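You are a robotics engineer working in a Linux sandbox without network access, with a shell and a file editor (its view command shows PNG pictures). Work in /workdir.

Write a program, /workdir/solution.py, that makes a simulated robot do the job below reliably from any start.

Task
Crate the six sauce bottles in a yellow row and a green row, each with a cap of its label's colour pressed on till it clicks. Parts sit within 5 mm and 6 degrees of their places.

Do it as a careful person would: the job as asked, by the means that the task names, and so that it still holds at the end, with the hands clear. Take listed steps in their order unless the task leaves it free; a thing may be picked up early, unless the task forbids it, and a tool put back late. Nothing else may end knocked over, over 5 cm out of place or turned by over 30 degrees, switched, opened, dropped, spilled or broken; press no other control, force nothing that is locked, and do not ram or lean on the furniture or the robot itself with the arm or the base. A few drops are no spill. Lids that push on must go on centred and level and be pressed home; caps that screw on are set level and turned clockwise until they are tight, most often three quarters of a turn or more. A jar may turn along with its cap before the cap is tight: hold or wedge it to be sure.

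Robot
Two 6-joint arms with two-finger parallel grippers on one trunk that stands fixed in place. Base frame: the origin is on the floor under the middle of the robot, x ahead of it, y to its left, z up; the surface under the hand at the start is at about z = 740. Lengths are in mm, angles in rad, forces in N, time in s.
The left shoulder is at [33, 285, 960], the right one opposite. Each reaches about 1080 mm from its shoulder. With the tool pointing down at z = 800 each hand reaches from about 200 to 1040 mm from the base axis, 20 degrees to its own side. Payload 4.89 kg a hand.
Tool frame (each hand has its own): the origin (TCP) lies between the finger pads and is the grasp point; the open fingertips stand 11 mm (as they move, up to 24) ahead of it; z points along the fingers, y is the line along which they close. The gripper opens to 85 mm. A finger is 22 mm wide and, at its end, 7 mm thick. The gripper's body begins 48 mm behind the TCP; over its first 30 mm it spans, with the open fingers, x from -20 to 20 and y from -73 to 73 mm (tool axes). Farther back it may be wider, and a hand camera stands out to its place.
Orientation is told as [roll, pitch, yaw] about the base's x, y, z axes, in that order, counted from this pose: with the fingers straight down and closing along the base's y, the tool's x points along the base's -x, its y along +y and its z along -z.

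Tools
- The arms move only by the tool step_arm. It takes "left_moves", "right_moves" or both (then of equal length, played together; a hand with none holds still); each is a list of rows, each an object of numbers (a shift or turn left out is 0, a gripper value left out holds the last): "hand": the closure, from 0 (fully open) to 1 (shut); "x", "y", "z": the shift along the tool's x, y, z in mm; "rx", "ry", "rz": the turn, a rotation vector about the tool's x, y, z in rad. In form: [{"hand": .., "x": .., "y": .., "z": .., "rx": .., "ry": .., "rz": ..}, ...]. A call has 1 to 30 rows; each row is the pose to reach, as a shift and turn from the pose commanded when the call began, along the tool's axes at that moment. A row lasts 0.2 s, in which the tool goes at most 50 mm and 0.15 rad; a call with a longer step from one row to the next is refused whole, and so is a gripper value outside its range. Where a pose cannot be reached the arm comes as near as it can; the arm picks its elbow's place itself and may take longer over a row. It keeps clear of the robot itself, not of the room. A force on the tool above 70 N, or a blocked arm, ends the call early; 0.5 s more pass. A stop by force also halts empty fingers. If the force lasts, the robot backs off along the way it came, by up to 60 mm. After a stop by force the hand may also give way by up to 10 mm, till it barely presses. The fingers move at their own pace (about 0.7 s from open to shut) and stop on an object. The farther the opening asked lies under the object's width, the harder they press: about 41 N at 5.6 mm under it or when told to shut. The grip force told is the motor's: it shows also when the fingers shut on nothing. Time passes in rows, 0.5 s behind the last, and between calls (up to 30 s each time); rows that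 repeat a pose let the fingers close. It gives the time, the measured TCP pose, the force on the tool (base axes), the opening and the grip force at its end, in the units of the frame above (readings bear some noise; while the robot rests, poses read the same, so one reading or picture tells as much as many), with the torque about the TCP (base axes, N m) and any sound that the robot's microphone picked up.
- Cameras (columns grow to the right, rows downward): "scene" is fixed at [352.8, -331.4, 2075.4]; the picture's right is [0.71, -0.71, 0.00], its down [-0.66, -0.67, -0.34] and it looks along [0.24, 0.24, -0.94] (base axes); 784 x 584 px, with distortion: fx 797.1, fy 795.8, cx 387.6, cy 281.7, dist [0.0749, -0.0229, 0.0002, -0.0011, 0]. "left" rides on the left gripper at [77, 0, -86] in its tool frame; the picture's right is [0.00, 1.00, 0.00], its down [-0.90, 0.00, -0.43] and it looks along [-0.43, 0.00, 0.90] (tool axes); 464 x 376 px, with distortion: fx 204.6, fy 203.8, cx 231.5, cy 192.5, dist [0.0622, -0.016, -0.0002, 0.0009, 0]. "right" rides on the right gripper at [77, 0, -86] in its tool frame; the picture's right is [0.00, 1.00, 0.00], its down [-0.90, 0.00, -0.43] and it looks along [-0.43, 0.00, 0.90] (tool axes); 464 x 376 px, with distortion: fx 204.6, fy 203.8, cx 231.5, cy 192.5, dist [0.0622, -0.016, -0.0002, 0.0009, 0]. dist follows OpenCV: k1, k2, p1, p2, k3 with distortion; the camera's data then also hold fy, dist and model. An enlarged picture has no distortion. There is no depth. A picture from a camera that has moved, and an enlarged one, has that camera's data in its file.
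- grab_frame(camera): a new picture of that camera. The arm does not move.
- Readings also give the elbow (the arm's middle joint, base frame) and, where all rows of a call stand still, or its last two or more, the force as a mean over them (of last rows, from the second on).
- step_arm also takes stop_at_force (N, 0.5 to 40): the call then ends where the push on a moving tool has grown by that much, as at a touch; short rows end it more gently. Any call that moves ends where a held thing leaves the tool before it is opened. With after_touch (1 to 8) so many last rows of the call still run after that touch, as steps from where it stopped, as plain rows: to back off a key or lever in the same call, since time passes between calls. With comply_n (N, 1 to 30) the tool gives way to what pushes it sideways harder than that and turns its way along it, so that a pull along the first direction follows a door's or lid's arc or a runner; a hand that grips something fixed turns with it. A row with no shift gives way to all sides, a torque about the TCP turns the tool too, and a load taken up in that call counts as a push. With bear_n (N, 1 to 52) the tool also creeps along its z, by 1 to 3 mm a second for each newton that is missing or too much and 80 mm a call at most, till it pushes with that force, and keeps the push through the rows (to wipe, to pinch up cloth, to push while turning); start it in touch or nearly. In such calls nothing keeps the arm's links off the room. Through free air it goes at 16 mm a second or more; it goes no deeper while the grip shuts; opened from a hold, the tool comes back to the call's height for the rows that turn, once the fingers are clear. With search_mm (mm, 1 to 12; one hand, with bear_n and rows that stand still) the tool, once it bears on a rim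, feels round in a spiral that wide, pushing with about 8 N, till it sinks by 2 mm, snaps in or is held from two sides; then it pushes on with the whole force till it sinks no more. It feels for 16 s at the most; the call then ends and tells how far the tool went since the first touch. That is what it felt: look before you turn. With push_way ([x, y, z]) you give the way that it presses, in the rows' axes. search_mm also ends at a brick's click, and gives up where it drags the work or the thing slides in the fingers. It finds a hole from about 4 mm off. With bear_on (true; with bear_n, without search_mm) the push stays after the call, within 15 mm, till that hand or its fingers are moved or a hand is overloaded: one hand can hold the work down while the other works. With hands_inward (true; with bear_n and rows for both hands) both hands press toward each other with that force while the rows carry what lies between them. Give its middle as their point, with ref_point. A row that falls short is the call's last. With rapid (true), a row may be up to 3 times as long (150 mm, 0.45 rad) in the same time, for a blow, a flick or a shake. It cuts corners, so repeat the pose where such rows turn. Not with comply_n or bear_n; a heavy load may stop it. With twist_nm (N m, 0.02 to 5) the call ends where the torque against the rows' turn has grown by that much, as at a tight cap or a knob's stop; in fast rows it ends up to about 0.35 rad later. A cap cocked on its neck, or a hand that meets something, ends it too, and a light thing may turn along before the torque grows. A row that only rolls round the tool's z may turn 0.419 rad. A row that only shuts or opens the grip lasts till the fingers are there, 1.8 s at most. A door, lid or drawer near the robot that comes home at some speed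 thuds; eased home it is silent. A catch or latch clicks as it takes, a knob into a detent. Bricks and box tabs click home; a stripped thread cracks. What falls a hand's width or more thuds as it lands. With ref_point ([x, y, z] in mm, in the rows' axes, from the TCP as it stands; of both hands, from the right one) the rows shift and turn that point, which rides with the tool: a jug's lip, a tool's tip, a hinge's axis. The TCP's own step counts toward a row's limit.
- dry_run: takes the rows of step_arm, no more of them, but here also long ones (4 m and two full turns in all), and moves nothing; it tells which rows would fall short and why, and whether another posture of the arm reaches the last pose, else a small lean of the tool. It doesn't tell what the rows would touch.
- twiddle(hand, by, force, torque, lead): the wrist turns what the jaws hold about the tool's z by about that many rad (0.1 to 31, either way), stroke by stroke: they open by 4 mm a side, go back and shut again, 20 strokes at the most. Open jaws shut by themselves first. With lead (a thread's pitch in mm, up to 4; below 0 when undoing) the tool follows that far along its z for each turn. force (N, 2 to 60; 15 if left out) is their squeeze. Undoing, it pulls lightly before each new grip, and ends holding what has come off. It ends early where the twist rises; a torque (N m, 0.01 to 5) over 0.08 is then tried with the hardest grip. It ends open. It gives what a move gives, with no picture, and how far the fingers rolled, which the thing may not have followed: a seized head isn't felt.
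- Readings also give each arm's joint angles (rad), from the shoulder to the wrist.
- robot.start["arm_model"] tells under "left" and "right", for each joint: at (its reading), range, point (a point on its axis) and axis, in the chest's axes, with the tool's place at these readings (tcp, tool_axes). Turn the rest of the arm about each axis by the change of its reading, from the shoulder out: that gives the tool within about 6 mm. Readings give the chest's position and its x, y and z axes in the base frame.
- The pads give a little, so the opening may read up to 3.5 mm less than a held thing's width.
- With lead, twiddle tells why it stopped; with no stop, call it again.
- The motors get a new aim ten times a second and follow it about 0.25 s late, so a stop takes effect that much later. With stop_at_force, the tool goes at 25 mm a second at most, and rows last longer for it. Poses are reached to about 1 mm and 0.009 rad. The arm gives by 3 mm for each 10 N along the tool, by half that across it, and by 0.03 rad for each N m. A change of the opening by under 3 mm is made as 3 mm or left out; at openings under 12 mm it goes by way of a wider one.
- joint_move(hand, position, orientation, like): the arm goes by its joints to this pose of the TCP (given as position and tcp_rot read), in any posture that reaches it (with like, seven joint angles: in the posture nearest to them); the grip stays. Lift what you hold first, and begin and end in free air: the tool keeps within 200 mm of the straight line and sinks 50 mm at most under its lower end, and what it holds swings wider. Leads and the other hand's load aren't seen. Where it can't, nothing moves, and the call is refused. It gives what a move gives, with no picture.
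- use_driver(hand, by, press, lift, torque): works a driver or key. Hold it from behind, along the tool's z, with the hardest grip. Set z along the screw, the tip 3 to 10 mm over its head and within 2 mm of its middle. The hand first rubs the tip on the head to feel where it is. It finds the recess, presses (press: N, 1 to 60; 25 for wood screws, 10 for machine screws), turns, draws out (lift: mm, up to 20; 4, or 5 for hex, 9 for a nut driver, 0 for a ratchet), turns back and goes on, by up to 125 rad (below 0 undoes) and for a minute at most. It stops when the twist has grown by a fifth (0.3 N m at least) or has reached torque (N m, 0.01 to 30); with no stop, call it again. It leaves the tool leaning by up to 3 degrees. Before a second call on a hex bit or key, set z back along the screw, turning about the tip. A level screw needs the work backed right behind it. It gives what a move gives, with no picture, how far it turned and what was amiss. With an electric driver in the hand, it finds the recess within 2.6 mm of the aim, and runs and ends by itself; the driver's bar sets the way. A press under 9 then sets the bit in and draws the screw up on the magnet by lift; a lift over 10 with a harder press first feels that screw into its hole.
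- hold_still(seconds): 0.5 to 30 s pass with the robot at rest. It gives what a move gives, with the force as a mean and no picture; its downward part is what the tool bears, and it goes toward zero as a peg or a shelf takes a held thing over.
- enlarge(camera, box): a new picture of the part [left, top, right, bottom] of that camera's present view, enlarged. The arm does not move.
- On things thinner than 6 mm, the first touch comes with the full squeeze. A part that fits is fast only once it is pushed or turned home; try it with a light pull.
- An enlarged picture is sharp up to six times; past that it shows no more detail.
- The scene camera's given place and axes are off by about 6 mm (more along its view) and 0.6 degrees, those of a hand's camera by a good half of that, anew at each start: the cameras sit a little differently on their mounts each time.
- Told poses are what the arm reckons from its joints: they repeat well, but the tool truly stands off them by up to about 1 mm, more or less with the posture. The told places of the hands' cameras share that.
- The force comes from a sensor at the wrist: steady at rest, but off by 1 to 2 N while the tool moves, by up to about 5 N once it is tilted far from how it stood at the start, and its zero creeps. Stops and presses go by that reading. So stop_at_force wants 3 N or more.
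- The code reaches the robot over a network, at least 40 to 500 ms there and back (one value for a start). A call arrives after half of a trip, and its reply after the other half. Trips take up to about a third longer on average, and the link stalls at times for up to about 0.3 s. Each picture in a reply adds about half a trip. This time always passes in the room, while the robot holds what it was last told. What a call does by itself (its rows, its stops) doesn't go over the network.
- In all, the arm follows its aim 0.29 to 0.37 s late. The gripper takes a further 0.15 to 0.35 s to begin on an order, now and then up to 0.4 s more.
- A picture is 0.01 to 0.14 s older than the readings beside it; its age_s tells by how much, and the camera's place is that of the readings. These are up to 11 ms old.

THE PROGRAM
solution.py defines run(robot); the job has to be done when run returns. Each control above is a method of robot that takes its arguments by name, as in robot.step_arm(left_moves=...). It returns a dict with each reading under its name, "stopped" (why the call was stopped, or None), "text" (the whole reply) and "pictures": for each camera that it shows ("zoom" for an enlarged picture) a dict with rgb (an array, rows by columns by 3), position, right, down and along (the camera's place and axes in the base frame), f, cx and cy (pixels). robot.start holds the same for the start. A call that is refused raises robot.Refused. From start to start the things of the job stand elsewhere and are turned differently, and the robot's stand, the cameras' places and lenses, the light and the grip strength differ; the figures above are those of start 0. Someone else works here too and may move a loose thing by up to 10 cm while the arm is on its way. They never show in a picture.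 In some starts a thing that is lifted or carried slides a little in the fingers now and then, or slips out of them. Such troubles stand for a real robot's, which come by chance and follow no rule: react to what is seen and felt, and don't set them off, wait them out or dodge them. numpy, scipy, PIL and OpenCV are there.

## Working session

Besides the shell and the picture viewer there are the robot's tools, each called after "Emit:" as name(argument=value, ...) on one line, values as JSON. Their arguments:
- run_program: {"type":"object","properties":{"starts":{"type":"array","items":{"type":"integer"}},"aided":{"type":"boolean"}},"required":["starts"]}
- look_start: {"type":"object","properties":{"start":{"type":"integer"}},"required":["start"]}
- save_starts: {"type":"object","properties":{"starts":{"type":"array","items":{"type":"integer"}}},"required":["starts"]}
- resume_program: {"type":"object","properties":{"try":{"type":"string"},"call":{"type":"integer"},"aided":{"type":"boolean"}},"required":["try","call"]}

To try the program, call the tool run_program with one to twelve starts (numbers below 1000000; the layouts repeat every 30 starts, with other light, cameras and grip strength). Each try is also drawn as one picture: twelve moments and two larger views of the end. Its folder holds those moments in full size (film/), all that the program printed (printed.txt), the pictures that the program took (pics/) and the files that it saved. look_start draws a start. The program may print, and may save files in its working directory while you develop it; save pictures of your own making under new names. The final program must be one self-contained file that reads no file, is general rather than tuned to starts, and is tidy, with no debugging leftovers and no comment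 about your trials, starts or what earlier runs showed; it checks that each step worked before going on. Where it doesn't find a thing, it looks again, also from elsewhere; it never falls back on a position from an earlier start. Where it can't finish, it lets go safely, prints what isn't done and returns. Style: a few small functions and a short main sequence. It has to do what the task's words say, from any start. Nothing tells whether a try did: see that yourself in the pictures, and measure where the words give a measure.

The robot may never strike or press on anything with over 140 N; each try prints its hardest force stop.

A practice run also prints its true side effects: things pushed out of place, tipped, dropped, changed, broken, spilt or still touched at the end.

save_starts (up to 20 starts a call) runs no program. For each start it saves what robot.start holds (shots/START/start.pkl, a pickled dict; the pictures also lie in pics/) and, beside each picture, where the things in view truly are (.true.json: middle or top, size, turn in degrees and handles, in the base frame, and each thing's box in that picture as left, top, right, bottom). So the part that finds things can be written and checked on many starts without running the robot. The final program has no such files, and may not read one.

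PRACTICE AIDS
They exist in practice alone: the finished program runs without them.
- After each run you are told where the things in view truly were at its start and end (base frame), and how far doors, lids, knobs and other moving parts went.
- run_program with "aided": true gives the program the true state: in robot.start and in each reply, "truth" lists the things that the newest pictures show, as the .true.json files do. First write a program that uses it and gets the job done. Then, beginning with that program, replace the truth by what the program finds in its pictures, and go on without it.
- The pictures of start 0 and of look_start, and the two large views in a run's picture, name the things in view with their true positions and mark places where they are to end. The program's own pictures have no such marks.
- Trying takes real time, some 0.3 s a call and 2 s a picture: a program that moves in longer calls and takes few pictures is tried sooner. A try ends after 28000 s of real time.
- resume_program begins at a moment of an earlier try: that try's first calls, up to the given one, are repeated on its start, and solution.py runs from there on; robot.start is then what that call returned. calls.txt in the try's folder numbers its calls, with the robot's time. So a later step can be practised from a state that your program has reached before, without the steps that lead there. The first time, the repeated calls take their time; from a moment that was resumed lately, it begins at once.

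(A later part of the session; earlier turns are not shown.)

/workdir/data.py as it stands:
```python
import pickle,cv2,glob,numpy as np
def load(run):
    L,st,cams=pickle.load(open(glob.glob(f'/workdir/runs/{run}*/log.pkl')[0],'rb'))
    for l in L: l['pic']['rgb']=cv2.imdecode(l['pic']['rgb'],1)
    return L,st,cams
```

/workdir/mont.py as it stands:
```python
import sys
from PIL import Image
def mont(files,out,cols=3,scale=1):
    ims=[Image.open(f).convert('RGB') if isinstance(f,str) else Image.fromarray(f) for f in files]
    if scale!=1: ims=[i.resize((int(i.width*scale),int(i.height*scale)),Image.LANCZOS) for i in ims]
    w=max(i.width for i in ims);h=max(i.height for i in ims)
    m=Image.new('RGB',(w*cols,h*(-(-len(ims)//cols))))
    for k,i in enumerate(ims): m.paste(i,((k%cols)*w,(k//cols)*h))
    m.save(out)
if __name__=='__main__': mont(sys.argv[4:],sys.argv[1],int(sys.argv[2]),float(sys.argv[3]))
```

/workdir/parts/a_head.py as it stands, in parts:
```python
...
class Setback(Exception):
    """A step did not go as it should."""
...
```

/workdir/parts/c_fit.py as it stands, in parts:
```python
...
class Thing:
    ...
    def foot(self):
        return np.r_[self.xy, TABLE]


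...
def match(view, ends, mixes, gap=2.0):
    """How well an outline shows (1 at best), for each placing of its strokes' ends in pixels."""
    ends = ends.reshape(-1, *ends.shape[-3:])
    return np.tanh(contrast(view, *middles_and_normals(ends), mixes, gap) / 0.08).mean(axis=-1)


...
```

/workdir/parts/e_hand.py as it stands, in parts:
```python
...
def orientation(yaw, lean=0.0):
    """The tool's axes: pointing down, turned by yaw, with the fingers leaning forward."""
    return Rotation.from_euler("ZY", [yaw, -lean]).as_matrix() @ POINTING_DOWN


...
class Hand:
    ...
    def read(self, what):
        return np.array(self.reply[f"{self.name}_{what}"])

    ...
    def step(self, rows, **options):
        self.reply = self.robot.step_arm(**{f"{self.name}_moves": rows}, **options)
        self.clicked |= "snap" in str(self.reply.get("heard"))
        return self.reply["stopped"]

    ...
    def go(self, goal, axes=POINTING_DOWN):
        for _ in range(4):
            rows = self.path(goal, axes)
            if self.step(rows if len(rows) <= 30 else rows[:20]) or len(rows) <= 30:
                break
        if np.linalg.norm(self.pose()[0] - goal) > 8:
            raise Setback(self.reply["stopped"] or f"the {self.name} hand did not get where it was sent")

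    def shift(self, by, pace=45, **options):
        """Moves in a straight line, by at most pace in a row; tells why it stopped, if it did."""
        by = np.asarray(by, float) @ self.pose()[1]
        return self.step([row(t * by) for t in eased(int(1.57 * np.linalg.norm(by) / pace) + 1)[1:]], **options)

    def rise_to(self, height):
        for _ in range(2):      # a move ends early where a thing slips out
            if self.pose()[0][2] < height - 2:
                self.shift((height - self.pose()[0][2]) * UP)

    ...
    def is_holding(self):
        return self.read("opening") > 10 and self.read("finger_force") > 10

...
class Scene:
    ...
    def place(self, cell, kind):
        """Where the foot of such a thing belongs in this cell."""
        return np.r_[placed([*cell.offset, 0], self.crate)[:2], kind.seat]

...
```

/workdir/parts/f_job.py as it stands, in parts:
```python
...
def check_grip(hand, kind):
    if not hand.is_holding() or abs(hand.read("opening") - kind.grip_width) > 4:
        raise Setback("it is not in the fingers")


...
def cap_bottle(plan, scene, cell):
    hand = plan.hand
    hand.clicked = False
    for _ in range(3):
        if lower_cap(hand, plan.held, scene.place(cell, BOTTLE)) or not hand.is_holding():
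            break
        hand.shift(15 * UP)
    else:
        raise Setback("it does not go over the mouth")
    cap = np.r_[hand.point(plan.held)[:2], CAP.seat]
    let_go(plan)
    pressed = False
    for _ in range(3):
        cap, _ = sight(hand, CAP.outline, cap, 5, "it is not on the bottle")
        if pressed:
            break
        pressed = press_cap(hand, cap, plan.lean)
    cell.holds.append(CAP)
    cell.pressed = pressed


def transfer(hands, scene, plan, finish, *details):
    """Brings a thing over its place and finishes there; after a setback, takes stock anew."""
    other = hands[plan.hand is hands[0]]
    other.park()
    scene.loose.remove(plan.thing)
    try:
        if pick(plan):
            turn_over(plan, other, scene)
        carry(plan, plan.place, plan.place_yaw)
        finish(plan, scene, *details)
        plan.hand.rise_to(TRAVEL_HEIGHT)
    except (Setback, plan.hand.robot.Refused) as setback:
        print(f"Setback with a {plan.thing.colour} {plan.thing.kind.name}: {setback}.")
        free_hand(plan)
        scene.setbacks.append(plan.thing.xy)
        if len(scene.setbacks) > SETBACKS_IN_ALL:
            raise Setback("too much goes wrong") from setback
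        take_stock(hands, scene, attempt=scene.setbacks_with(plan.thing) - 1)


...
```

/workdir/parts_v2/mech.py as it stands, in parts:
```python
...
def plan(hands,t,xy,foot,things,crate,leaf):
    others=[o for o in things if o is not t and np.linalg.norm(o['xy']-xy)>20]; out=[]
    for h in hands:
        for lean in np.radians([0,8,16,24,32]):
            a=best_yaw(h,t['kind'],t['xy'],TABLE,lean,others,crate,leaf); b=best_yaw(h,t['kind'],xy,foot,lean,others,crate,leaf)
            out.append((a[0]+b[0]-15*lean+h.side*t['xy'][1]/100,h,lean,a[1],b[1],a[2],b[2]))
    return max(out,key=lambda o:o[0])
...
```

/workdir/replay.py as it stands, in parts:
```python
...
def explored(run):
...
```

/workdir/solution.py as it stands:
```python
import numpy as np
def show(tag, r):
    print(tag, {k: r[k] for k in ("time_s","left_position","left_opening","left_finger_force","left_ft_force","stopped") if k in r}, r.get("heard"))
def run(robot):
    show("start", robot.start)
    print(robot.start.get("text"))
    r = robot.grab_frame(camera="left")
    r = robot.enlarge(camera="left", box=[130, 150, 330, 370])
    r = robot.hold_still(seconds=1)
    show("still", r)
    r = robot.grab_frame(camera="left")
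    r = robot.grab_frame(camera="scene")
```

View /workdir/v/m.png

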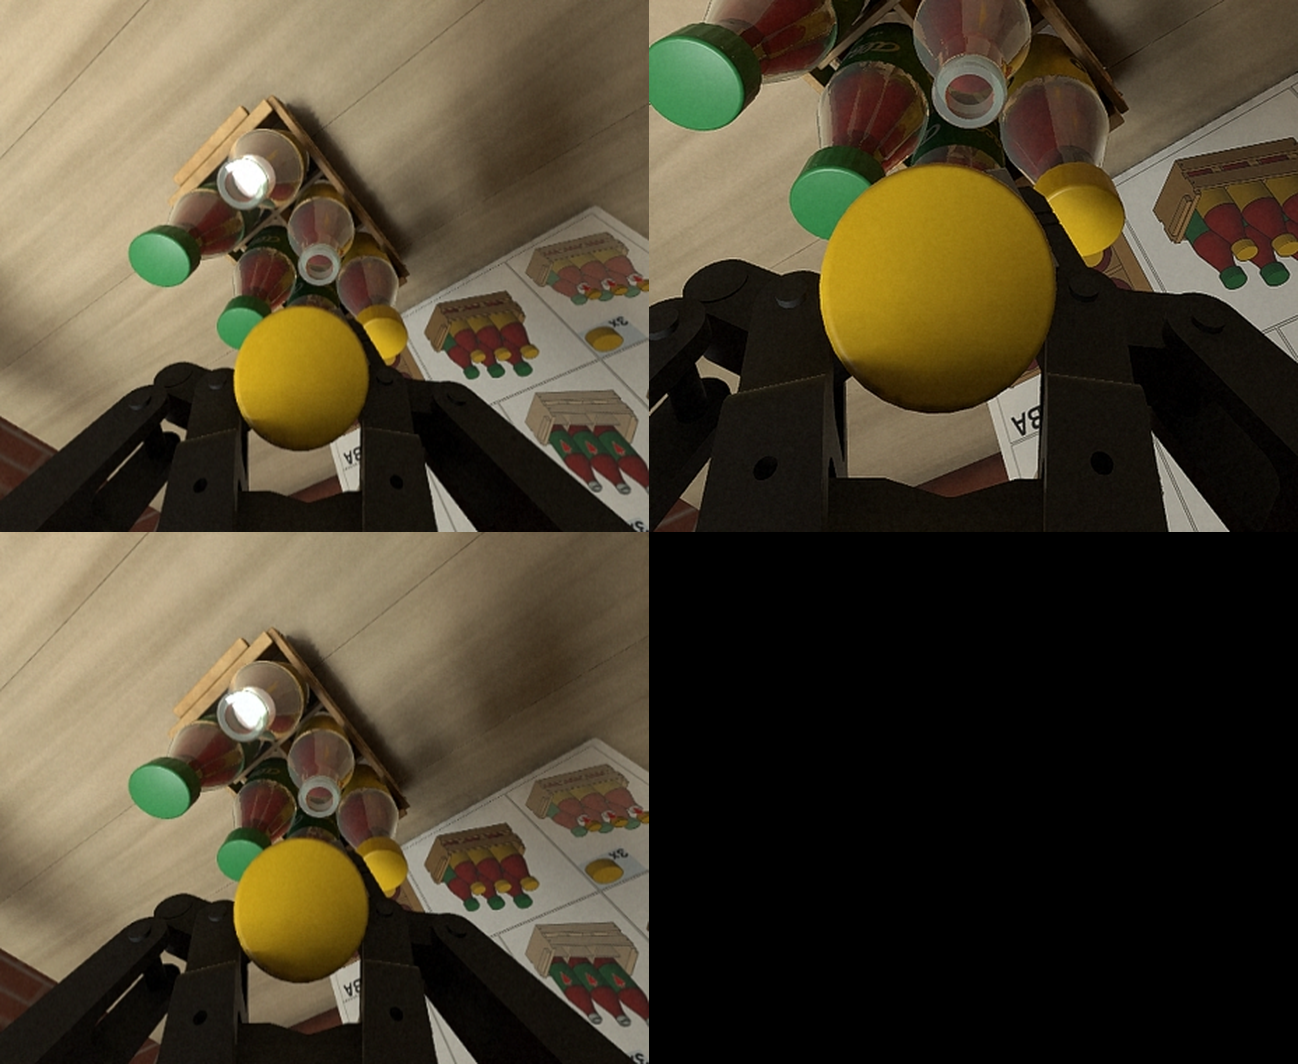

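Emit:
resume_program(try="023_start142", call=290)

```text
start 142: the program ran to its end; ended at 546 s after 5 calls; force stops 0; side effects: tuco bottle cap is still touched; picture: runs/025_start142/film.png
truly, at the start (base frame, mm): bottle crate middle [594.0, 24.0, 781.0], turned 5.0 degrees; yellow label sauce bottle middle [576.0, 202.0, 830.0], turned -37.0 degrees; yellow label sauce bottle middle [598.0, -131.0, 830.0], turned -71.0 degrees; yellow label sauce bottle middle [672.0, 260.0, 830.0], turned -173.0 degrees; green label sauce bottle middle [833.0, -219.0, 830.0], turned 16.0 degrees; green label sauce bottle middle [760.0, 395.0, 830.0], turned 178.0 degrees; green label sauce bottle middle [600.0, -311.0, 830.0], turned 72.0 degrees; yellow bottle cap middle [466.0, 221.0, 748.0], turned -50.0 degrees; yellow bottle cap middle [687.0, -119.0, 748.0], turned -60.0 degrees; yellow bottle cap middle [533.0, 323.0, 748.0], turned -14.0 degrees; green bottle cap middle [362.0, 46.0, 748.0], turned -170.0 degrees; green bottle cap middle [410.0, 347.0, 748.0], turned -82.0 degrees; green bottle cap middle [748.0, -237.0, 748.0], turned -66.0 degrees; leaflet middle [875.0, 111.0, 873.0], turned -88.0 degrees
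truly, at the end (base frame, mm): bottle crate middle [594.0, 24.0, 781.0], turned 5.0 degrees; yellow label sauce bottle middle [589.0, 59.0, 838.0], turned -49.0 degrees; yellow label sauce bottle middle [524.0, 51.0, 838.0], turned -64.0 degrees; yellow label sauce bottle middle [656.0, 65.0, 838.0], turned 156.0 degrees; green label sauce bottle middle [530.0, -17.0, 838.0], turned 41.0 degrees; green label sauce bottle middle [661.0, -2.0, 838.0], turned 146.0 degrees; green label sauce bottle middle [596.0, -9.0, 838.0], turned 102.0 degrees; yellow bottle cap middle [576.0, 61.0, 1022.0], turned -42.0 degrees; yellow bottle cap middle [687.0, -119.0, 748.0], turned -60.0 degrees; yellow bottle cap middle [656.0, 65.0, 923.0], turned -48.0 degrees; green bottle cap middle [596.0, -9.0, 923.0], turned -158.0 degrees; green bottle cap middle [530.0, -17.0, 923.0], turned 137.0 degrees; green bottle cap middle [661.0, -2.0, 923.0], turned -46.0 degrees; leaflet middle [875.0, 111.0, 873.0], turned -88.0 degrees
start {'time_s': 541.6, 'left_position': [590.7, 55.5, 1000.8], 'left_opening': 32.8, 'left_finger_force': 23.4, 'left_ft_force': [-0.1, -0.7, 0.2], 'stopped': None} None
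time_s: 541.6
left_position: [590.7, 55.5, 1000.8]
left_tcp_rot: [-0.002, -0.002, -0.6]
left_ft_force: [-0.1, -0.7, 0.2]
left_moment: [0.1, 0.01, -0.01]
left_opening: 32.8
left_finger_force: 23.4
left_joint angles: [0.391, 0.372, 0.0, 1.492, 1.866, 1.569, -0.209]
left_elbow: [199.9, 355.0, 1356.0]
right_position: [400.5, -400.6, 1150.0]
right_tcp_rot: [-0.003, -0.002, 0.002]
right_ft_force: [0.2, 0.7, -0.1]
right_moment: [-0.12, 0.04, -0.01]
right_opening: 0.0
right_finger_force: 30.1
right_joint angles: [-0.346, -0.428, 0.0, 1.883, 1.459, 1.573, -0.347]
right_elbow: [-104.0, -354.0, 1346.9]
left joints allow a turn about the tool's z of: [2.793, -3.142]
chest position: [0.0, 0.0, 960.1]
chest axes: [[1.0, -0.0001, 0.0], [0.0001, 1.0, 0.0], [0.0, 0.0, 1.0]]
still {'time_s': 544.5, 'left_position': [590.6, 55.7, 1000.8], 'left_opening': 32.8, 'left_finger_force': 23.4, 'left_ft_force': [-0.1, -0.7, 0.5], 'stopped': None} None
```

Emit:
resume_program(try="023_start142", call=288)

```text
start 142: the program ran to its end; ended at 540 s after 5 calls; force stops 0; side effects: tuco bottle cap is still touched; picture: runs/026_start142/film.png
truly, at the start (base frame, mm): bottle crate middle [594.0, 24.0, 781.0], turned 5.0 degrees; yellow label sauce bottle middle [576.0, 202.0, 830.0], turned -37.0 degrees; yellow label sauce bottle middle [598.0, -131.0, 830.0], turned -71.0 degrees; yellow label sauce bottle middle [672.0, 260.0, 830.0], turned -173.0 degrees; green label sauce bottle middle [833.0, -219.0, 830.0], turned 16.0 degrees; green label sauce bottle middle [760.0, 395.0, 830.0], turned 178.0 degrees; green label sauce bottle middle [600.0, -311.0, 830.0], turned 72.0 degrees; yellow bottle cap middle [466.0, 221.0, 748.0], turned -50.0 degrees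; yellow bottle cap middle [687.0, -119.0, 748.0], turned -60.0 degrees; yellow bottle cap middle [533.0, 323.0, 748.0], turned -14.0 degrees; green bottle cap middle [362.0, 46.0, 748.0], turned -170.0 degrees; green bottle cap middle [410.0, 347.0, 748.0], turned -82.0 degrees; green bottle cap middle [748.0, -237.0, 748.0], turned -66.0 degrees; leaflet middle [875.0, 111.0, 873.0], turned -88.0 degrees
truly, at the end (base frame, mm): bottle crate middle [594.0, 24.0, 781.0], turned 5.0 degrees; yellow label sauce bottle middle [589.0, 59.0, 838.0], turned -49.0 degrees; yellow label sauce bottle middle [524.0, 51.0, 838.0], turned -64.0 degrees; yellow label sauce bottle middle [656.0, 65.0, 838.0], turned 156.0 degrees; green label sauce bottle middle [530.0, -17.0, 838.0], turned 41.0 degrees; green label sauce bottle middle [661.0, -2.0, 838.0], turned 146.0 degrees; green label sauce bottle middle [596.0, -9.0, 838.0], turned 102.0 degrees; yellow bottle cap middle [466.0, 221.0, 778.0], turned -50.0 degrees; yellow bottle cap middle [687.0, -119.0, 748.0], turned -60.0 degrees; yellow bottle cap middle [656.0, 65.0, 923.0], turned -48.0 degrees; green bottle cap middle [596.0, -9.0, 923.0], turned -158.0 degrees; green bottle cap middle [530.0, -17.0, 923.0], turned 137.0 degrees; green bottle cap middle [661.0, -2.0, 923.0], turned -46.0 degrees; leaflet middle [875.0, 111.0, 873.0], turned -88.0 degrees
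start {'time_s': 536.4, 'left_position': [466.7, 220.9, 795.8], 'left_opening': 35.3, 'left_finger_force': 39.0, 'left_ft_force': [0.4, -0.4, 0.1], 'stopped': None} None
time_s: 536.4
left_position: [466.7, 220.9, 795.8]
left_tcp_rot: [0.0, 0.002, -0.459]
left_ft_force: [0.4, -0.4, 0.1]
left_moment: [0.08, 0.07, -0.02]
left_opening: 35.3
left_finger_force: 39.0
left_joint angles: [0.155, 0.288, 0.0, 2.281, 2.567, 1.571, -0.304]
left_elbow: [177.9, 394.0, 1367.0]
right_position: [400.5, -400.5, 1150.0]
right_tcp_rot: [-0.003, -0.002, 0.002]
right_ft_force: [0.2, 0.8, -0.2]
right_moment: [-0.12, 0.02, -0.01]
right_opening: 0.0
right_finger_force: 30.1
right_joint angles: [-0.346, -0.428, 0.0, 1.883, 1.459, 1.573, -0.347]
right_elbow: [-103.0, -354.0, 1346.9]
left joints allow a turn about the tool's z of: [2.618, -3.316]
chest position: [0.0, 0.0, 960.1]
chest axes: [[1.0, 0.0, 0.0], [0.0, 1.0, 0.0], [0.0, 0.0, 1.0]]
still {'time_s': 539.2, 'left_position': [466.7, 220.8, 795.9], 'left_opening': 35.3, 'left_finger_force': 39.2, 'left_ft_force': [0.5, -0.2, 0.2], 'stopped': None} None
```

Emit:
resume_program(try="023_start142", call=289)

```text
start 142: the program ran to its end; ended at 543 s after 5 calls; force stops 0; side effects: tuco bottle cap is still touched; picture: runs/027_start142/film.png
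truly, at the start (base frame, mm): bottle crate middle [594.0, 24.0, 781.0], turned 5.0 degrees; yellow label sauce bottle middle [576.0, 202.0, 830.0], turned -37.0 degrees; yellow label sauce bottle middle [598.0, -131.0, 830.0], turned -71.0 degrees; yellow label sauce bottle middle [672.0, 260.0, 830.0], turned -173.0 degrees; green label sauce bottle middle [833.0, -219.0, 830.0], turned 16.0 degrees; green label sauce bottle middle [760.0, 395.0, 830.0], turned 178.0 degrees; green label sauce bottle middle [600.0, -311.0, 830.0], turned 72.0 degrees; yellow bottle cap middle [466.0, 221.0, 748.0], turned -50.0 degrees; yellow bottle cap middle [687.0, -119.0, 748.0], turned -60.0 degrees; yellow bottle cap middle [533.0, 323.0, 748.0], turned -14.0 degrees; green bottle cap middle [362.0, 46.0, 748.0], turned -170.0 degrees; green bottle cap middle [410.0, 347.0, 748.0], turned -82.0 degrees; green bottle cap middle [748.0, -237.0, 748.0], turned -66.0 degrees; leaflet middle [875.0, 111.0, 873.0], turned -88.0 degrees
truly, at the end (base frame, mm): bottle crate middle [594.0, 24.0, 781.0], turned 5.0 degrees; yellow label sauce bottle middle [589.0, 59.0, 838.0], turned -49.0 degrees; yellow label sauce bottle middle [524.0, 51.0, 838.0], turned -64.0 degrees; yellow label sauce bottle middle [656.0, 65.0, 838.0], turned 156.0 degrees; green label sauce bottle middle [530.0, -17.0, 838.0], turned 41.0 degrees; green label sauce bottle middle [661.0, -2.0, 838.0], turned 146.0 degrees; green label sauce bottle middle [596.0, -9.0, 838.0], turned 102.0 degrees; yellow bottle cap middle [465.0, 222.0, 983.0], turned -50.0 degrees; yellow bottle cap middle [687.0, -119.0, 748.0], turned -60.0 degrees; yellow bottle cap middle [656.0, 65.0, 923.0], turned -48.0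 degrees; green bottle cap middle [596.0, -9.0, 923.0], turned -158.0 degrees; green bottle cap middle [530.0, -17.0, 923.0], turned 137.0 degrees; green bottle cap middle [661.0, -2.0, 923.0], turned -46.0 degrees
start {'time_s': 539.0, 'left_position': [465.6, 221.6, 1000.4], 'left_opening': 35.3, 'left_finger_force': 39.0, 'left_ft_force': [0.0, -0.4, 0.1], 'stopped': None} None
time_s: 539.0
left_position: [465.6, 221.6, 1000.4]
left_tcp_rot: [0.0, 0.002, -0.459]
left_ft_force: [0.0, -0.4, 0.1]
left_moment: [0.08, 0.01, -0.01]
left_opening: 35.3
left_finger_force: 39.0
left_joint angles: [0.154, -0.08, 0.0, 2.019, 1.939, 1.571, -0.305]
left_elbow: [24.9, 418.0, 1384.0]
right_position: [400.5, -400.5, 1150.0]
right_tcp_rot: [-0.003, -0.002, 0.002]
right_ft_force: [0.0, 0.9, -0.4]
right_moment: [-0.14, 0.0, -0.01]
right_opening: 0.0
right_finger_force: 30.1
right_joint angles: [-0.346, -0.428, 0.0, 1.883, 1.459, 1.573, -0.347]
right_elbow: [-104.0, -354.0, 1346.9]
left joints allow a turn about the tool's z of: [2.618, -3.316]
chest position: [0.0, 0.0, 960.1]
chest axes: [[1.0, 0.0, 0.0], [0.0, 1.0, 0.0], [0.0, 0.0, 1.0]]
still {'time_s': 541.9, 'left_position': [465.6, 221.5, 1000.1], 'left_opening': 35.3, 'left_finger_force': 39.2, 'left_ft_force': [-0.1, -0.6, 0.2], 'stopped': None} None
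```

```bash
cd /workdir; cp solution.py probe.py; cp solution_v4.py solution.py; ls; cat build.sh; ls parts; cat rep.py; ls runs | tr '\n' ' '
```

```text
base.py
build.sh
cal.pkl
chk.py
data.py
ev_cal.py
ev_col.py
ev_col2.py
ev_col3.py
ev_crate.py
ev_flip.py
ev_geo.py
ev_held.py
ev_hem.py
ev_hollow.py
ev_land.py
ev_lda.py
ev_loc.py
ev_margin.py
ev_mix.py
ev_moved.py
ev_plan.py
ev_prof.py
ev_ring.py
ev_survey.py
ev_track.py
fitcrate.py
ld.py
mont.py
parts
parts_v1
parts_v2
pics
probe.py
rep.py
replay.py
runs
shots
show.py
solution.py
solution_v2.py
solution_v3.py
solution_v4.py
start0
t.py
t_142.py
truth.py
v
cd /workdir; if [ "$1" = final ]; then cat parts/[a-f]_*.py > solution.py; else cat parts/[a-f]_*.py parts/z_dev.py > solution.py; fi; python -c "import solution"; wc -l solution.py
a_head.py
b_view.py
c_fit.py
d_survey.py
e_hand.py
f_job.py
mech.py
y_drop.py
y_flip.py
y_probe.py
z_dev.py
import sys,re,glob,numpy as np
for d in sorted(sum([glob.glob(f'/workdir/runs/{a}*') for a in sys.argv[1:]],[])):
    T=open(d+'/printed.txt').read(); S={}
    for m in re.finditer(r'(locate_held_bottle|locate) #(\d+) (\S+) (?:slip )?\[(.*?)\]( true.*tilt (\d+) err \[(.*?)\])?',T):
        p=np.array(m[4].split(),float); k='held' if 'held' in m[1] else 'table' if p[2]==740 else 'neck' if p[2]==748 else 'cap'
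        e=np.hypot(*map(float,m[7].split())) if m[7] else -1; S.setdefault(k,[]).append((float(m[3]),e,p[2],np.hypot(*p[:2])))
    o=d.split('/')[-1]+' '+' '.join('%s %.2f/%.1f'%(k,min(x[0] for x in v),max(x[1] for x in v)) for k,v in S.items())
    if 'held' in S: o+=' slide %.0f tilt %.1f n%d'%(min(x[2] for x in S['held']),max(x[3] for x in S['held']),len(S['held']))
    for n in('fit_crate','calibrate','find_leaflet'): o+=' %s %s'%(n[-4:],min(re.findall(n+r' (\S+)',T),default='-'))
    o+=' merit %s'%min(map(int,re.findall(r'merit (\S+)',T)),default=0)
    o+=' snaps '+','.join(m[0][:1]+m[1] for m in re.findall(r'    (\w+) [lr] .* o \S+ \S+ (\d*) .*snap',T))+' p50:%d'%len(re.findall(r' o \S+ \S+ 50 ',T))
    print(o)
    for l in T.split('\n'):
        if re.match(r'DROP|Setback|Not |Looking|Trace|\w+Error',l) or 'INCOMPLETE' in l or 'NOPLAN' in l or 'swing' in l or re.search('thud|crack|70 N|block',l): print('     ',l[:150])
003_start23 004_start6 005_start6 006_start0 006_start1 007_start0 008_start1 008_start2 008_start3 008_start33 008_start4 008_start5 010_start20 011_start10 011_start11 011_start12 011_start13 011_start14 011_start15 011_start16 011_start7 011_start8 011_start9 012_start15 012_start17 012_start18 012_start19 012_start21 012_start22 012_start23 012_start24 012_start25 012_start26 012_start27 012_start28 013_start0 013_start1 013_start2 013_start29 013_start3 013_start4 014_start0 015_start17 015_start26 015_start5 015_start6 016_start26 017_start0 017_start1 017_start2 017_start26 017_start29 017_start4 018_start100 018_start101 018_start102 018_start103 018_start104 018_start105 018_start106 018_start107 018_start108 018_start109 018_start110 018_start111 019_start109 019_start110 019_start20 019_start26 019_start50 019_start80 020_start112 020_start113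 020_start114 020_start115 020_start116 020_start117 020_start118 020_start119 020_start120 020_start121 020_start122 020_start123 021_start124 021_start125 021_start126 021_start127 021_start128 021_start129 021_start130 021_start131 021_start132 021_start133 021_start134 021_start135 022_start101 022_start120 022_start124 022_start128 023_start136 023_start137 023_start138 023_start139 023_start140 023_start141 023_start142 023_start143 023_start144 023_start145 023_start146 023_start147 024_start142 025_start142 026_start142 027_start142 
```

```bash
cd /workdir; cat parts/z_dev.py; cat parts/y_drop.py; sed -n 60,100p runs/021_start124/printed.txt | cut -c1-200
```

```text
# ======== development logging
import inspect, pickle, traceback
LOG = []
def _caller():
    return [f.function for f in inspect.stack(0)[2:8] if f.function not in ('shift', 'go', 'grip', 'view_of', 'rise_to', '<listcomp>', '<genexpr>', 'wrap')]
_step, _view, _run = Hand.step, Hand.view, run
def step(s, rows, **kw):
    r = _step(s, rows, **kw)
    print('   ', _caller()[0], s.name[0], s.reply['time_s'], s.read('position'), s.read('tcp_rot'), 'F', s.read('ft_force'), 'o', s.read('opening'), s.read('finger_force'), kw.get('bear_n', ''), (r or '')[:150], s.reply.get('heard', ''))
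    return r
def view(s, box):
    r = s.robot.enlarge(camera=s.name, box=[int(e) for e in box]); p = r['pictures']['zoom']; T = r.get('truth', [])
    LOG.append(dict(hand=s.name, pic=dict(p, rgb=cv2.imencode('.png', p['rgb'])[1]), pose=s.pose(), opening=s.read('opening'), tag=_caller()[:2], truth=T, error=s.error.copy(), time=s.reply['time_s']))
    return View(p, s.error)
Hand.step, Hand.view = step, view
def _wrap(name, show):
    f = globals()[name]
    def wrap(*a, **k):
        r = f(*a, **k); print('  ', name, show(r, *a)); return r
    globals()[name] = wrap
def _true(foot, name):
    T = [t for t in LOG[-1]['truth'] if name in t['name']]
    if not T: return ''
    t = min(T, key=lambda t: np.linalg.norm(foot - [*t['centre'][:2], t['foot_top_z'][0]]))
    return 'true %s %s tilt %s err %s' % (t['centre'], t['foot_top_z'], t['tilt'], (foot[:2] - t['centre'][:2]).round(1))
_wrap('locate', lambda r, v, o, *a: 'HOLLOW ' * (o is CAP_HOLLOW) + '#%d %.2f %s %s' % (len(LOG) - 1, r[0], r[1].round(1), _true(r[1], 'cap' if o is CAP_RIM or o is CAP_HOLLOW else 'sauce')))
_wrap('locate_held_bottle', lambda r, v, f: '#%d %.2f slip %s %s' % (len(LOG) - 1, r[0], (r[1] - f).round(1), _true(r[1], 'sauce')))
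for _n in ('fit_crate', 'calibrate', 'find_crate', 'find_leaflet'):
    _wrap(_n, lambda r, *a: '%.2f %s %s' % (r[0], r[1].round(2), [(t['centre'], t['yaw']) for t in LOG[-1]['truth'] if 'crate' in t['name']]))
_wrap('find_supplies', lambda r, v, s: (s.wanted(r) and 'INCOMPLETE', [(str(t.colour)[0] + t.kind.name[0], *t.xy.round().tolist()) for t in r]))
_wrap('choose_plan', lambda p, *a: 'NOPLAN' if p is None else 'PLAN %s %s %s -> %s %s merit %.0f lean %.2f yaws %.2f %.2f' % (p.thing.colour, p.thing.kind.name, p.thing.xy, p.place.round(1), p.hand.name, p.merit, p.lean, p.pick_yaw, p.place_yaw))
def run(robot):
    np.set_printoptions(suppress=True, linewidth=200)
    raw = robot.step_arm
    class Logged:
        def __getattr__(s, k): return getattr(robot, k)
        def step_arm(s, **kw):
            r = raw(**kw)
            if r['stopped'] and 'left_moves' in kw and 'right_moves' in kw: print('SURVEY STOP', r['time_s'], r['stopped'])
            return r
    try: _run(Logged())
    except Exception: print(traceback.format_exc())
    finally:
        print('.\n' + ' ' * 3000)
        pickle.dump((LOG, {k: v for k, v in robot.start.items() if k != 'pictures'}, {}), open('log.pkl', 'wb'))


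# ======== development: let go of caps on the way, to practise the recovery
_carry = carry
DROPS = [0, 0]
RNG = np.random.default_rng()
def carry(plan, place, yaw):
    hand = plan.hand
    if plan.thing.kind is CAP and place[2] > 800:
        DROPS[0] += 1
        if DROPS[0] in (2, 6) and hand.pose()[0][2] < 900:
            DROPS[1] += 1
            hand.rise_to(CAP.carry)
            rows = hand.path(np.r_[place[:2], CAP.carry], orientation(yaw, plan.lean))
            k = int(RNG.integers(0, max(1, len(rows) - 4)))
            for r in rows[k:]: r['hand'] = 0.45
            hand.step(rows)
            print('DROP at row', k, 'of', len(rows))
            raise Setback('test drop')
    _carry(plan, place, yaw)
```

```bash
cd /workdir; cat parts/y_probe.py | head -60; cat ld.py; cat truth.py | head -40; ls runs/021_start124
```

```text
def run(robot):
    np.set_printoptions(suppress=True, linewidth=200)
    hands = [Hand(robot, "left"), Hand(robot, "right")]
    park(hands)
    h = hands[0]
    p, A = h.pose()
    for xy in [(190, -100), (190, 0), (190, 100), (190, 250), (190, 450), (250, -150), (250, 0), (250, 250), (250, 420), (320, 420), (300, 600), (700, 600)]:
        out = ''
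        for twist in range(-135, 136, 45):
            yaw = h.bearing(xy) + np.radians(twist)
            if abs(yaw) > 2.9: out += '  -  '; continue
            r = Rotation.from_matrix(A.T @ orientation(yaw)).as_rotvec()
            t = robot.dry_run(left_moves=[row((np.array([*xy, z]) - p) @ A, r) for z in (1000, 880, 766)])['text']
            out += ' %4s' % ('ok' if 'short' not in t else 'self' if 'itself' in t or 'robot' in t else 'no')
            if 'short' in t: last = t
        print(xy, out)
    print(last)
    for dx in (-150, -170):
        SURVEY_SHIFTS[0] = (dx, -45)
        views = survey(hands, 0)
        print([(x.read('position'), x.reply['stopped']) for x in hands], [x for x in range(100, 400, 10) if sum(v.shows(np.array([[x, 0, 748.]]))[0] for v in views) >= 2][:1])
import sys,time,glob,pickle,os
from data import *
from mont import mont
np.set_printoptions(suppress=True,linewidth=170)
for p in sorted(glob.glob('parts/[a-f]_*.py')): exec(open(p).read())
def runs(args): return [d[5:] for a in args for d in sorted(glob.glob(f'runs/{a}*')) if os.path.exists(d+'/log.pkl')]
def load(run):
    L,st,cams=pickle.load(open(f'/workdir/runs/{run}/log.pkl','rb'))
    for l in L: l['pic']['rgb']=cv2.imdecode(l['pic']['rgb'],1)
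    return L,st,cams
def draw(view,ends,k=1.0,col=(0,80,255)):
    im=cv2.resize(view.picture['rgb'],None,fx=k,fy=k,interpolation=cv2.INTER_CUBIC)
    for p in (ends.mean(1)+.5)*k-.5:
        if np.abs(p).max()<3000: cv2.circle(im,tuple(int(v) for v in np.round(p*16)),16,col,-1,cv2.LINE_AA,4)
    return im
def target(l,kind=None):
    t=l['thing']; kind=kind or t['kind']; p=l['pose'][0]
    return min([o for o in l['truth'] if ('cap' if kind=='cap' else 'sauce') in o['name']],key=lambda o:np.linalg.norm(p-[*o['centre'][:2],o['foot_top_z'][1]]),default=None)
def gray(a,k): return np.repeat(np.clip(128+a*k,0,255).astype(np.uint8)[...,None],3,2)
import pickle,json,numpy as np
def load(s):
    st=pickle.load(open(f'/workdir/shots/{s}/start.pkl','rb'))
    T={}
    for c in ['scene','left','right']:
        for t in json.load(open(f'/workdir/shots/{s}/pics/000_{c}.true.json'))['things']:
            T[(t['name'],tuple(t['centre']))]=t
    return st,list(T.values())
calls.txt
film
film.png
pics
printed.txt
solution.py
```

```bash
cd /workdir; cat > ev_grip.py <<'EOF'
import re,glob,numpy as np
rows=[]
for d in sorted(glob.glob('runs/0[12]*')):
    try: T=open(d+'/printed.txt').read()
    except: continue
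    base=None; n=0
    for l in T.split('\n'):
        m=re.match(r'    (\w+) ([lr]) (\S+) \[(.*?)\] \[.*?\] F \[.*?\] o (\S+) (\S+) (.*)',l)
        if not m: continue
        f,h,t,p,o,F,rest=m.groups(); o=float(o);F=float(F)
        if f=='close_on' and F>20: base=(h,o,F); continue
        if f in('let_go','pick','free_hand'): base=None
        if base and h==base[0] and f in('carry','lower_cap','lower_bottle','park','turn_over','lay_aside','set_down'):
            rows.append((d[5:],f,float(t),base[1],base[2],o,F,rest[:80]))
print(len(rows),len({r[0] for r in rows}))
for name,sel in (('cap',lambda r:r[3]>31),('bottle',lambda r:r[3]<=31)):
    R=[r for r in rows if sel(r)]; A=np.array([r[3:7] for r in R])
    print(name,len(R),'grip open',np.percentile(A[:,0],[0,1,50,99,100]),'force',np.percentile(A[:,1],[0,1,50,99,100]))
    print('  d open',np.percentile(A[:,2]-A[:,0],[0,.5,1,5,50,95,99,100]).round(2),'ratio',np.percentile(A[:,3]/A[:,1],[0,.5,1,5,50,95,99,100]).round(2))
    for r in R:
        if abs(r[5]-r[3])>0.9 or r[6]/r[4]<0.88: print('    ',r)
EOF
python ev_grip.py | cut -c1-220 | head -120
```

```text
1507 20
cap 825 grip open [34.4 34.4 35.3 35.7 35.7] force [28.3   28.424 35.5   40.9   41.   ]
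  d open [-35.5   -1.2   -0.9   -0.2    0.     0.    11.43  12.5 ] ratio [0.   0.   0.   0.97 1.   1.02 1.03 1.04]
     ('015_start26', 'park', 68.7, 35.2, 36.6, 0.0, 29.0, ' stopped in row 9 (right hand): the held thing left the tool; the commanded pose')
     ('015_start26', 'park', 72.9, 35.2, 36.6, 0.0, 29.9, '  ')
     ('015_start26', 'turn_over', 77.7, 35.2, 36.6, 0.0, 30.1, '  ')
     ('015_start5', 'park', 100.6, 35.6, 35.5, 34.4, 35.5, '  ')
     ('015_start5', 'carry', 106.6, 35.6, 35.5, 34.4, 35.8, '  ')
     ('015_start5', 'carry', 111.2, 35.6, 35.5, 34.4, 35.0, '  ')
     ('017_start0', 'carry', 230.1, 34.8, 39.8, 47.3, 0.1, '  thud')
     ('017_start0', 'carry', 582.8, 35.3, 40.5, 47.3, 0.1, '  thud')
     ('017_start1', 'carry', 307.0, 34.8, 31.2, 47.3, 0.1, '  thud')
     ('017_start1', 'carry', 774.8, 35.1, 31.4, 47.3, 0.1, '  thud')
     ('017_start2', 'carry', 219.1, 35.1, 32.6, 47.1, 0.1, '  thud')
     ('017_start2', 'carry', 485.9, 35.5, 31.9, 46.4, 0.1, '  thud')
     ('017_start26', 'carry', 222.7, 35.2, 37.1, 46.8, 0.0, '  thud')
     ('017_start26', 'carry', 530.2, 35.5, 36.9, 46.4, 0.1, '  thud')
     ('017_start29', 'carry', 213.1, 35.1, 30.7, 47.2, 0.1, '  thud')
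     ('017_start29', 'carry', 538.9, 35.1, 30.8, 46.7, 0.1, '  thud')
     ('017_start4', 'carry', 265.5, 35.6, 31.5, 46.4, 0.1, '  thud')
     ('017_start4', 'carry', 564.0, 34.8, 32.0, 46.7, 0.1, '  thud')
     ('022_start124', 'carry', 224.1, 35.5, 37.6, 0.0, 27.1, ' stopped in row 8 (right hand): the held thing left the tool; the commanded pose')
bottle 682 grip open [26.  26.2 26.8 26.9 27.1] force [28.2 28.5 35.8 40.9 41.1]
  d open [-26.5  -0.8  -0.7  -0.4   0.    0.    0.    0. ] ratio [0.81 0.96 0.97 0.98 1.   1.02 1.03 1.04]
     ('017_start1', 'carry', 163.8, 26.5, 30.6, 0.0, 24.9, ' stopped in row 2 (right hand): the held thing left the tool; the commanded pose')
     ('017_start1', 'carry', 441.6, 26.5, 30.4, 0.0, 24.8, ' stopped in row 5 (right hand): the held thing left the tool; the commanded pose')
     ('017_start1', 'carry', 443.2, 26.5, 30.4, 0.0, 24.9, '  ')
```

```bash
cd /workdir; python rep.py 017 | cut -c1-170; grep -n "def grip" -A3 parts/*.py; grep -n "self.error, self.clicked" parts/*.py; grep -n "def check_grip" -A4 parts/*.py; grep -n "def carry" -A50 parts/f_job.py
```

```text
017_start0 table -0.00/77.3 held 0.69/3.5 neck 0.67/2.0 cap 0.82/1.8 slide -0 tilt 2.2 n6 rate 0.05 rate 0.91 flet 0.41 merit 16 snaps p30,p30,p30,p30,p30 p50:0
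          carry r 230.1 [762.6  10.2 999.5] [-0.002  0.     0.544] F [ 0.  -0.5 -0.5] o 47.3 0.1   thud
      DROP at row 2 of 8
      Setback with a green cap: test drop.
      Setback with a green cap: it does not go over the mouth.
         find_supplies ('INCOMPLETE', [('yb', 711.0, 188.0), ('yb', 761.0, -190.0), ('yb', 759.0, 388.0), ('yc', 649.0, -206.0), ('yc', 549.0, -178.0), ('yc
         find_supplies ('INCOMPLETE', [('yb', 761.0, -190.0), ('yb', 711.0, 188.0), ('yb', 759.0, 388.0), ('yc', 507.0, 110.0), ('yc', 649.0, -206.0), ('yc'
         find_supplies ('INCOMPLETE', [('yb', 713.0, 188.0), ('yb', 761.0, -188.0), ('yb', 761.0, 390.0), ('yc', 649.0, -206.0), ('yc', 507.0, 110.0), ('yc'
         choose_plan NOPLAN
          carry r 582.8 [748.6 -52.6 998.5] [0.    0.002 0.487] F [ 0.5 -0.4  0. ] o 47.3 0.1   thud
      DROP at row 0 of 9
      Setback with a yellow cap: test drop.
      Setback with a yellow cap: it has moved.
         choose_plan NOPLAN
      Not done: a cell of the green row has no cap.
017_start1 table 0.20/213.6 held 0.64/2.4 neck 0.95/1.3 cap 0.86/1.7 slide -0 tilt 1.6 n5 rate 0.13 rate 0.88 flet 0.47 merit 31 snaps p30,p30,p30,p30,p30 p50:0
      Setback with a green bottle: it is not in the fingers.
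          carry r 307.0 [689.7 -94.1 999.9] [ 0.003 -0.004  0.996] F [-1.5 -0.5  0.1] o 47.3 0.1   thud
      DROP at row 4 of 11
      Setback with a green cap: test drop.
      Setback with a yellow bottle: it is not in the fingers.
      Setback with a yellow bottle: it is not where it was.
      Setback with a yellow bottle: it is not where it was.
         find_supplies ('INCOMPLETE', [('yb', 735.0, 116.0), ('gb', 797.0, -164.0), ('gb', 799.0, -68.0), ('yc', 533.0, -14.0), ('yc', 659.0, 242.0), ('yc',
         find_supplies ('INCOMPLETE', [('yb', 735.0, 118.0), ('yb', 865.0, 236.0), ('yc', 533.0, -14.0), ('yc', 659.0, 242.0), ('yc', 771.0, -294.0)])
         find_supplies ('INCOMPLETE', [('yb', 735.0, 118.0), ('yb', 865.0, 236.0), ('yc', 533.0, -14.0), ('yc', 659.0, 242.0), ('yc', 771.0, -296.0)])
         choose_plan NOPLAN
          carry l 774.8 [622.9 -94.2 999.6] [ 0.     0.002 -0.738] F [-0.2  0.7  0.5] o 47.3 0.1   thud
      DROP at row 10 of 15
      Setback with a yellow cap: test drop.
          park l 782.4 [ 401.2  400.9 1151.4] [ 0.003  0.002 -0.003] F [-0.1  0.6  0.9] o 49.9 0.0   thud, thud
         find_supplies ('INCOMPLETE', [('yb', 545.0, -214.0), ('yc', 533.0, -14.0)])
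         find_supplies ('INCOMPLETE', [('yc', 533.0, -14.0), ('yc', 533.0, -230.0)])
         find_supplies ('INCOMPLETE', [('yc', 533.0, -14.0), ('yc', 531.0, -230.0)])
      Setback with a yellow cap: it is not where it was.
         find_supplies ('INCOMPLETE', [('yc', 535.0, -14.0), ('yc', 565.0, -220.0)])
         find_supplies ('INCOMPLETE', [('yc', 535.0, -12.0), ('yc', 533.0, -226.0)])
         find_supplies ('INCOMPLETE', [('yb', 545.0, -218.0), ('yc', 535.0, -14.0)])
         find_supplies ('INCOMPLETE', [('yb', 545.0, -214.0)])
         find_supplies ('INCOMPLETE', [('yc', 533.0, -228.0)])
         find_supplies ('INCOMPLETE', [('yc', 533.0, -228.0)])
         choose_plan NOPLAN
      Not done: a cell of the yellow row has no bottle.
017_start2 table 0.76/1.5 held 0.61/2.0 neck 0.80/1.3 cap 0.75/1.5 slide -0 tilt 1.8 n6 rate 0.02 rate 0.89 flet 0.41 merit 27 snaps p30,p30,p30,p30,p30,p30 p50:0
          carry r 219.1 [ 633.5  126.  1000.5] [-0.002 -0.002  1.023] F [-0.8  0.2 -0.3] o 47.1 0.1   thud
      DROP at row 3 of 10
      Setback with a green cap: test drop.
          carry l 485.9 [567.  113.8 999. ] [ 0.01   0.    -0.547] F [ 0.6  0.6 -0.1] o 46.4 0.1   thud
      DROP at row 1 of 9
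      Setback with a yellow cap: test drop.
017_start26 table 0.78/2.2 held 0.66/1.9 neck 0.92/1.5 cap 0.74/1.5 slide -3 tilt 2.1 n6 rate 0.10 rate 0.85 flet 0.31 merit 33 snaps p30,p30,p30,p30,p30,p30 p50:0
          carry r 222.7 [ 664.7  -49.5 1000.3] [0.    0.005 0.808] F [ 0.4 -0.5 -0.5] o 46.8 0.0   thud
      DROP at row 3 of 9
      Setback with a green cap: test drop.
          carry l 530.2 [ 597.3  -50.6 1000.3] [-0.003 -0.003 -0.723] F [ 0.6  0.5 -0.8] o 46.4 0.1   thud
      DROP at row 5 of 10
      Setback with a yellow cap: test drop.
017_start29 table 0.02/69.1 held 0.68/1.8 neck 0.88/1.1 cap 0.81/1.2 slide -1 tilt 1.7 n6 rate -0.02 rate 0.91 flet 0.39 merit 35 snaps p30,p30,p30,p30,p30,p30 p50:0
          carry l 213.1 [ 662.5  -82.9 1000. ] [-0.002  0.003 -0.963] F [ 0.1 -0.2 -0.2] o 47.2 0.1   thud
      DROP at row 3 of 10
      Setback with a green cap: test drop.
      Setback with a green cap: it has moved.
          carry l 538.9 [596.6 -81.7 999. ] [-0.002  0.007 -0.747] F [-0.2 -0.4 -0.4] o 46.7 0.1   thud
      DROP at row 3 of 8
      Setback with a yellow cap: test drop.
017_start4 table 0.77/1.9 held 0.65/2.8 neck 0.71/2.1 cap 0.82/2.0 slide -1 tilt 1.7 n6 rate 0.03 rate 0.90 flet 0.45 merit 30 snaps p30,p30,p30,p30,p30,p30 p50:0
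          carry l 265.5 [ 644.1   48.3 1000.3] [ 0.    -0.001 -0.827] F [-0.5  0.6 -0.9] o 46.4 0.1   thud
      DROP at row 3 of 11
      Setback with a green cap: test drop.
          carry l 564.0 [ 576.3   41.2 1000.6] [ 0.003  0.004 -0.634] F [ 0.5  0.5 -0.5] o 46.7 0.1   thud
      DROP at row 0 of 8
      Setback with a yellow cap: test drop.
parts/e_hand.py:104:    def grip(self, opening):
parts/e_hand.py-105-        self.step([{"hand": 1 - opening / 85}])
parts/e_hand.py-106-
parts/e_hand.py-107-    def is_holding(self):
--
parts/e_hand.py:213:def grip_position(kind, foot, axes):
parts/e_hand.py-214-    return foot + kind.grip_height * UP - kind.grip_ahead * axes[:, 2]
parts/e_hand.py-215-
parts/e_hand.py-216-
--
parts/mech.py:40:    def grip(s,opening): return s.step([{'hand':1-opening/85}])
parts/mech.py-41-    def look(s,P,tag,**meta):
parts/mech.py-42-        if len(P)!=4 or np.ndim(P)!=1:
parts/mech.py-43-            p,R=s.pose(); A=R@s.mount[1]; uv=project(dict(s.lens,position=p+R@s.mount[0],right=A[:,0],down=A[:,1],along=A[:,2]),P)
parts/e_hand.py:32:        self.error, self.clicked = np.zeros(6), False
parts/f_job.py:125:def check_grip(hand, kind):
parts/f_job.py-126-    if not hand.is_holding() or abs(hand.read("opening") - kind.grip_width) > 4:
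parts/f_job.py-127-        raise Setback("it is not in the fingers")
parts/f_job.py-128-
parts/f_job.py-129-
184:def carry(plan, place, yaw):
185-    """Lifts the held thing clear of all others and brings it over this place."""
186-    hand, kind, axes = plan.hand, plan.thing.kind, orientation(yaw, plan.lean)
187-    hand.shift(30 * UP)
188-    check_grip(hand, kind)
189-    hand.rise_to(kind.carry)
190-    check_grip(hand, kind)
191-    hand.go(np.r_[(place - axes @ plan.held)[:2], kind.carry], axes)
192-    check_grip(hand, kind)
193-
194-
195-def let_go(plan):
196-    plan.hand.grip(READY_OPENING)
197-    plan.held = None
198-    plan.hand.shift(50 * UP)
199-
200-
201-def set_down(plan):
202-    """Lowers the held thing till it stands, and lets it go."""
203-    if plan.hand.is_holding():
204-        plan.hand.shift((TABLE - 8 - plan.hand.point(plan.held)[2]) * UP, pace=15, stop_at_force=5)
205-    let_go(plan)
206-
207-
208-def free_hand(plan):
209-    """After a setback: what the hand still holds is set down where it was taken."""
210-    hand = plan.hand
211-    if plan.held is not None and hand.is_holding():
212-        with suppress(Setback):
213-            carry(plan, plan.thing.foot(), plan.pick_yaw)
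214-            hand.shift(plan.thing.foot() + 28 * UP - hand.point(plan.held))
215-        set_down(plan)
216-    hand.grip(READY_OPENING)
217-    hand.rise_to(TRAVEL_HEIGHT)
218-
219-
220-def lay_aside(plan, scene):
221-    plan.hand.shift(plan.place + 28 * UP - plan.hand.point(plan.held))
222-    set_down(plan)
223-    foot, _ = sight(plan.hand, CAP.outline, plan.place, 8, "it is not where it was laid")
224-    scene.loose.append(Thing(CAP, plan.thing.colour, foot[:2]))
225-
226-
227-def lower_bottle(hand, held, place):
228-    """Lowers the held bottle into a cell till it stands; tells whether it got to the floor."""
229-    if hand.shift(place + 92 * UP - hand.point(held), stop_at_force=7):
230-        return False
231-    foot = hand.point(held)
232-    score, seen = locate_held_bottle(hand.view_of(foot, 32, 0, 190), foot)
233-    slip = seen - foot if score > 0.3 else np.zeros(3)
234-    hand.shift((place - foot - slip) * [1, 1, 0])
```

```bash
cd /workdir; cp -r parts parts_v4; python - <<'EOF'
def sub(f,a,b):
    t=open(f).read(); assert t.count(a)==1,(f,a,t.count(a)); open(f,'w').write(t.replace(a,b))
E,F='parts/e_hand.py','parts/f_job.py'
sub(E,'self.error, self.clicked = np.zeros(6), False','self.error, self.clicked, self.squeeze = np.zeros(6), False, 0.0')
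sub(E,'''        self.step([{"hand": 1 - opening / 85}])
''','''        self.step([{"hand": 1 - opening / 85}])
        self.squeeze = self.read("finger_force")
''')
sub(F,'''        raise Setback("it is not in the fingers")
''','''        raise Setback("it is not in the fingers")
    if hand.read("finger_force") < 0.85 * hand.squeeze:
        raise Setback("it has shifted in the fingers")
''')
sub(F,'''def carry(plan, place, yaw):
    """Lifts the held thing clear of all others and brings it over this place."""
    hand, kind, axes = plan.hand, plan.thing.kind, orientation(yaw, plan.lean)
    hand.shift(30 * UP)
    check_grip(hand, kind)
    hand.rise_to(kind.carry)
    check_grip(hand, kind)
    hand.go(np.r_[(place - axes @ plan.held)[:2], kind.carry], axes)
    check_grip(hand, kind)
''','''def move_over(plan, place, yaw):
    axes = orientation(yaw, plan.lean)
    plan.hand.go(np.r_[(place - axes @ plan.held)[:2], plan.thing.kind.carry], axes)


def carry(plan):
    """Lifts the held thing clear of all others and brings it over its place."""
    hand, kind = plan.hand, plan.thing.kind
    hand.shift(30 * UP)
    check_grip(hand, kind)
    hand.rise_to(kind.carry)
    check_grip(hand, kind)
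    move_over(plan, plan.place, plan.place_yaw)
    check_grip(hand, kind)
''')
sub(F,'''            carry(plan, plan.thing.foot(), plan.pick_yaw)
''','''            hand.rise_to(plan.thing.kind.carry)
            move_over(plan, plan.thing.foot(), plan.pick_yaw)
''')
sub(F,'        carry(plan, plan.place, plan.place_yaw)\n','        carry(plan)\n')
sub(F,'''        raise Setback("it does not go over the mouth")
''','''        raise Setback("it does not go over the mouth")
    if hand.is_holding():
        check_grip(hand, CAP)
''')
EOF
cat > t_state.py <<'EOF'
exec(open('replay.py').read())
Z,err,sc=explored('023_start142')
print([e.tolist() for e in err], sc.crate.tolist(), sc.leaflet.tolist())
for c in sc.cells: print(c, sc.place(c,BOTTLE))
EOF
python t_state.py
```

```text
[[3.6676519660126727, 0.1845158295140212, 3.3915128747219265, 6.174531713456031, -2.3957842400526137, 0.41924864423732927], [-3.251990639857629, 1.408914188964402, 0.10864007867713935, 2.5327600881962358, 2.9707989303974878, -4.04585535784972]] [593.8117831036642, 23.908832256115673, 0.09332826708349237] [780.0, 108.0, 0.05235987755982989]
Cell(colour='green', offset=(66.0, -33.0), holds=[], pressed=False) [662.59992     -2.79682673 748.        ]
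Cell(colour='green', offset=(0.0, -33.0), holds=[], pressed=False) [596.88714689  -8.9475543  748.        ]
Cell(colour='green', offset=(-66.0, -33.0), holds=[], pressed=False) [531.17437377 -15.09828187 748.        ]
Cell(colour='yellow', offset=(66.0, 33.0), holds=[], pressed=False) [656.44919243  62.91594638 748.        ]
Cell(colour='yellow', offset=(0.0, 33.0), holds=[], pressed=False) [590.73641932  56.76521881 748.        ]
Cell(colour='yellow', offset=(-66.0, 33.0), holds=[], pressed=False) [525.0236462   50.61449124 748.        ]
```

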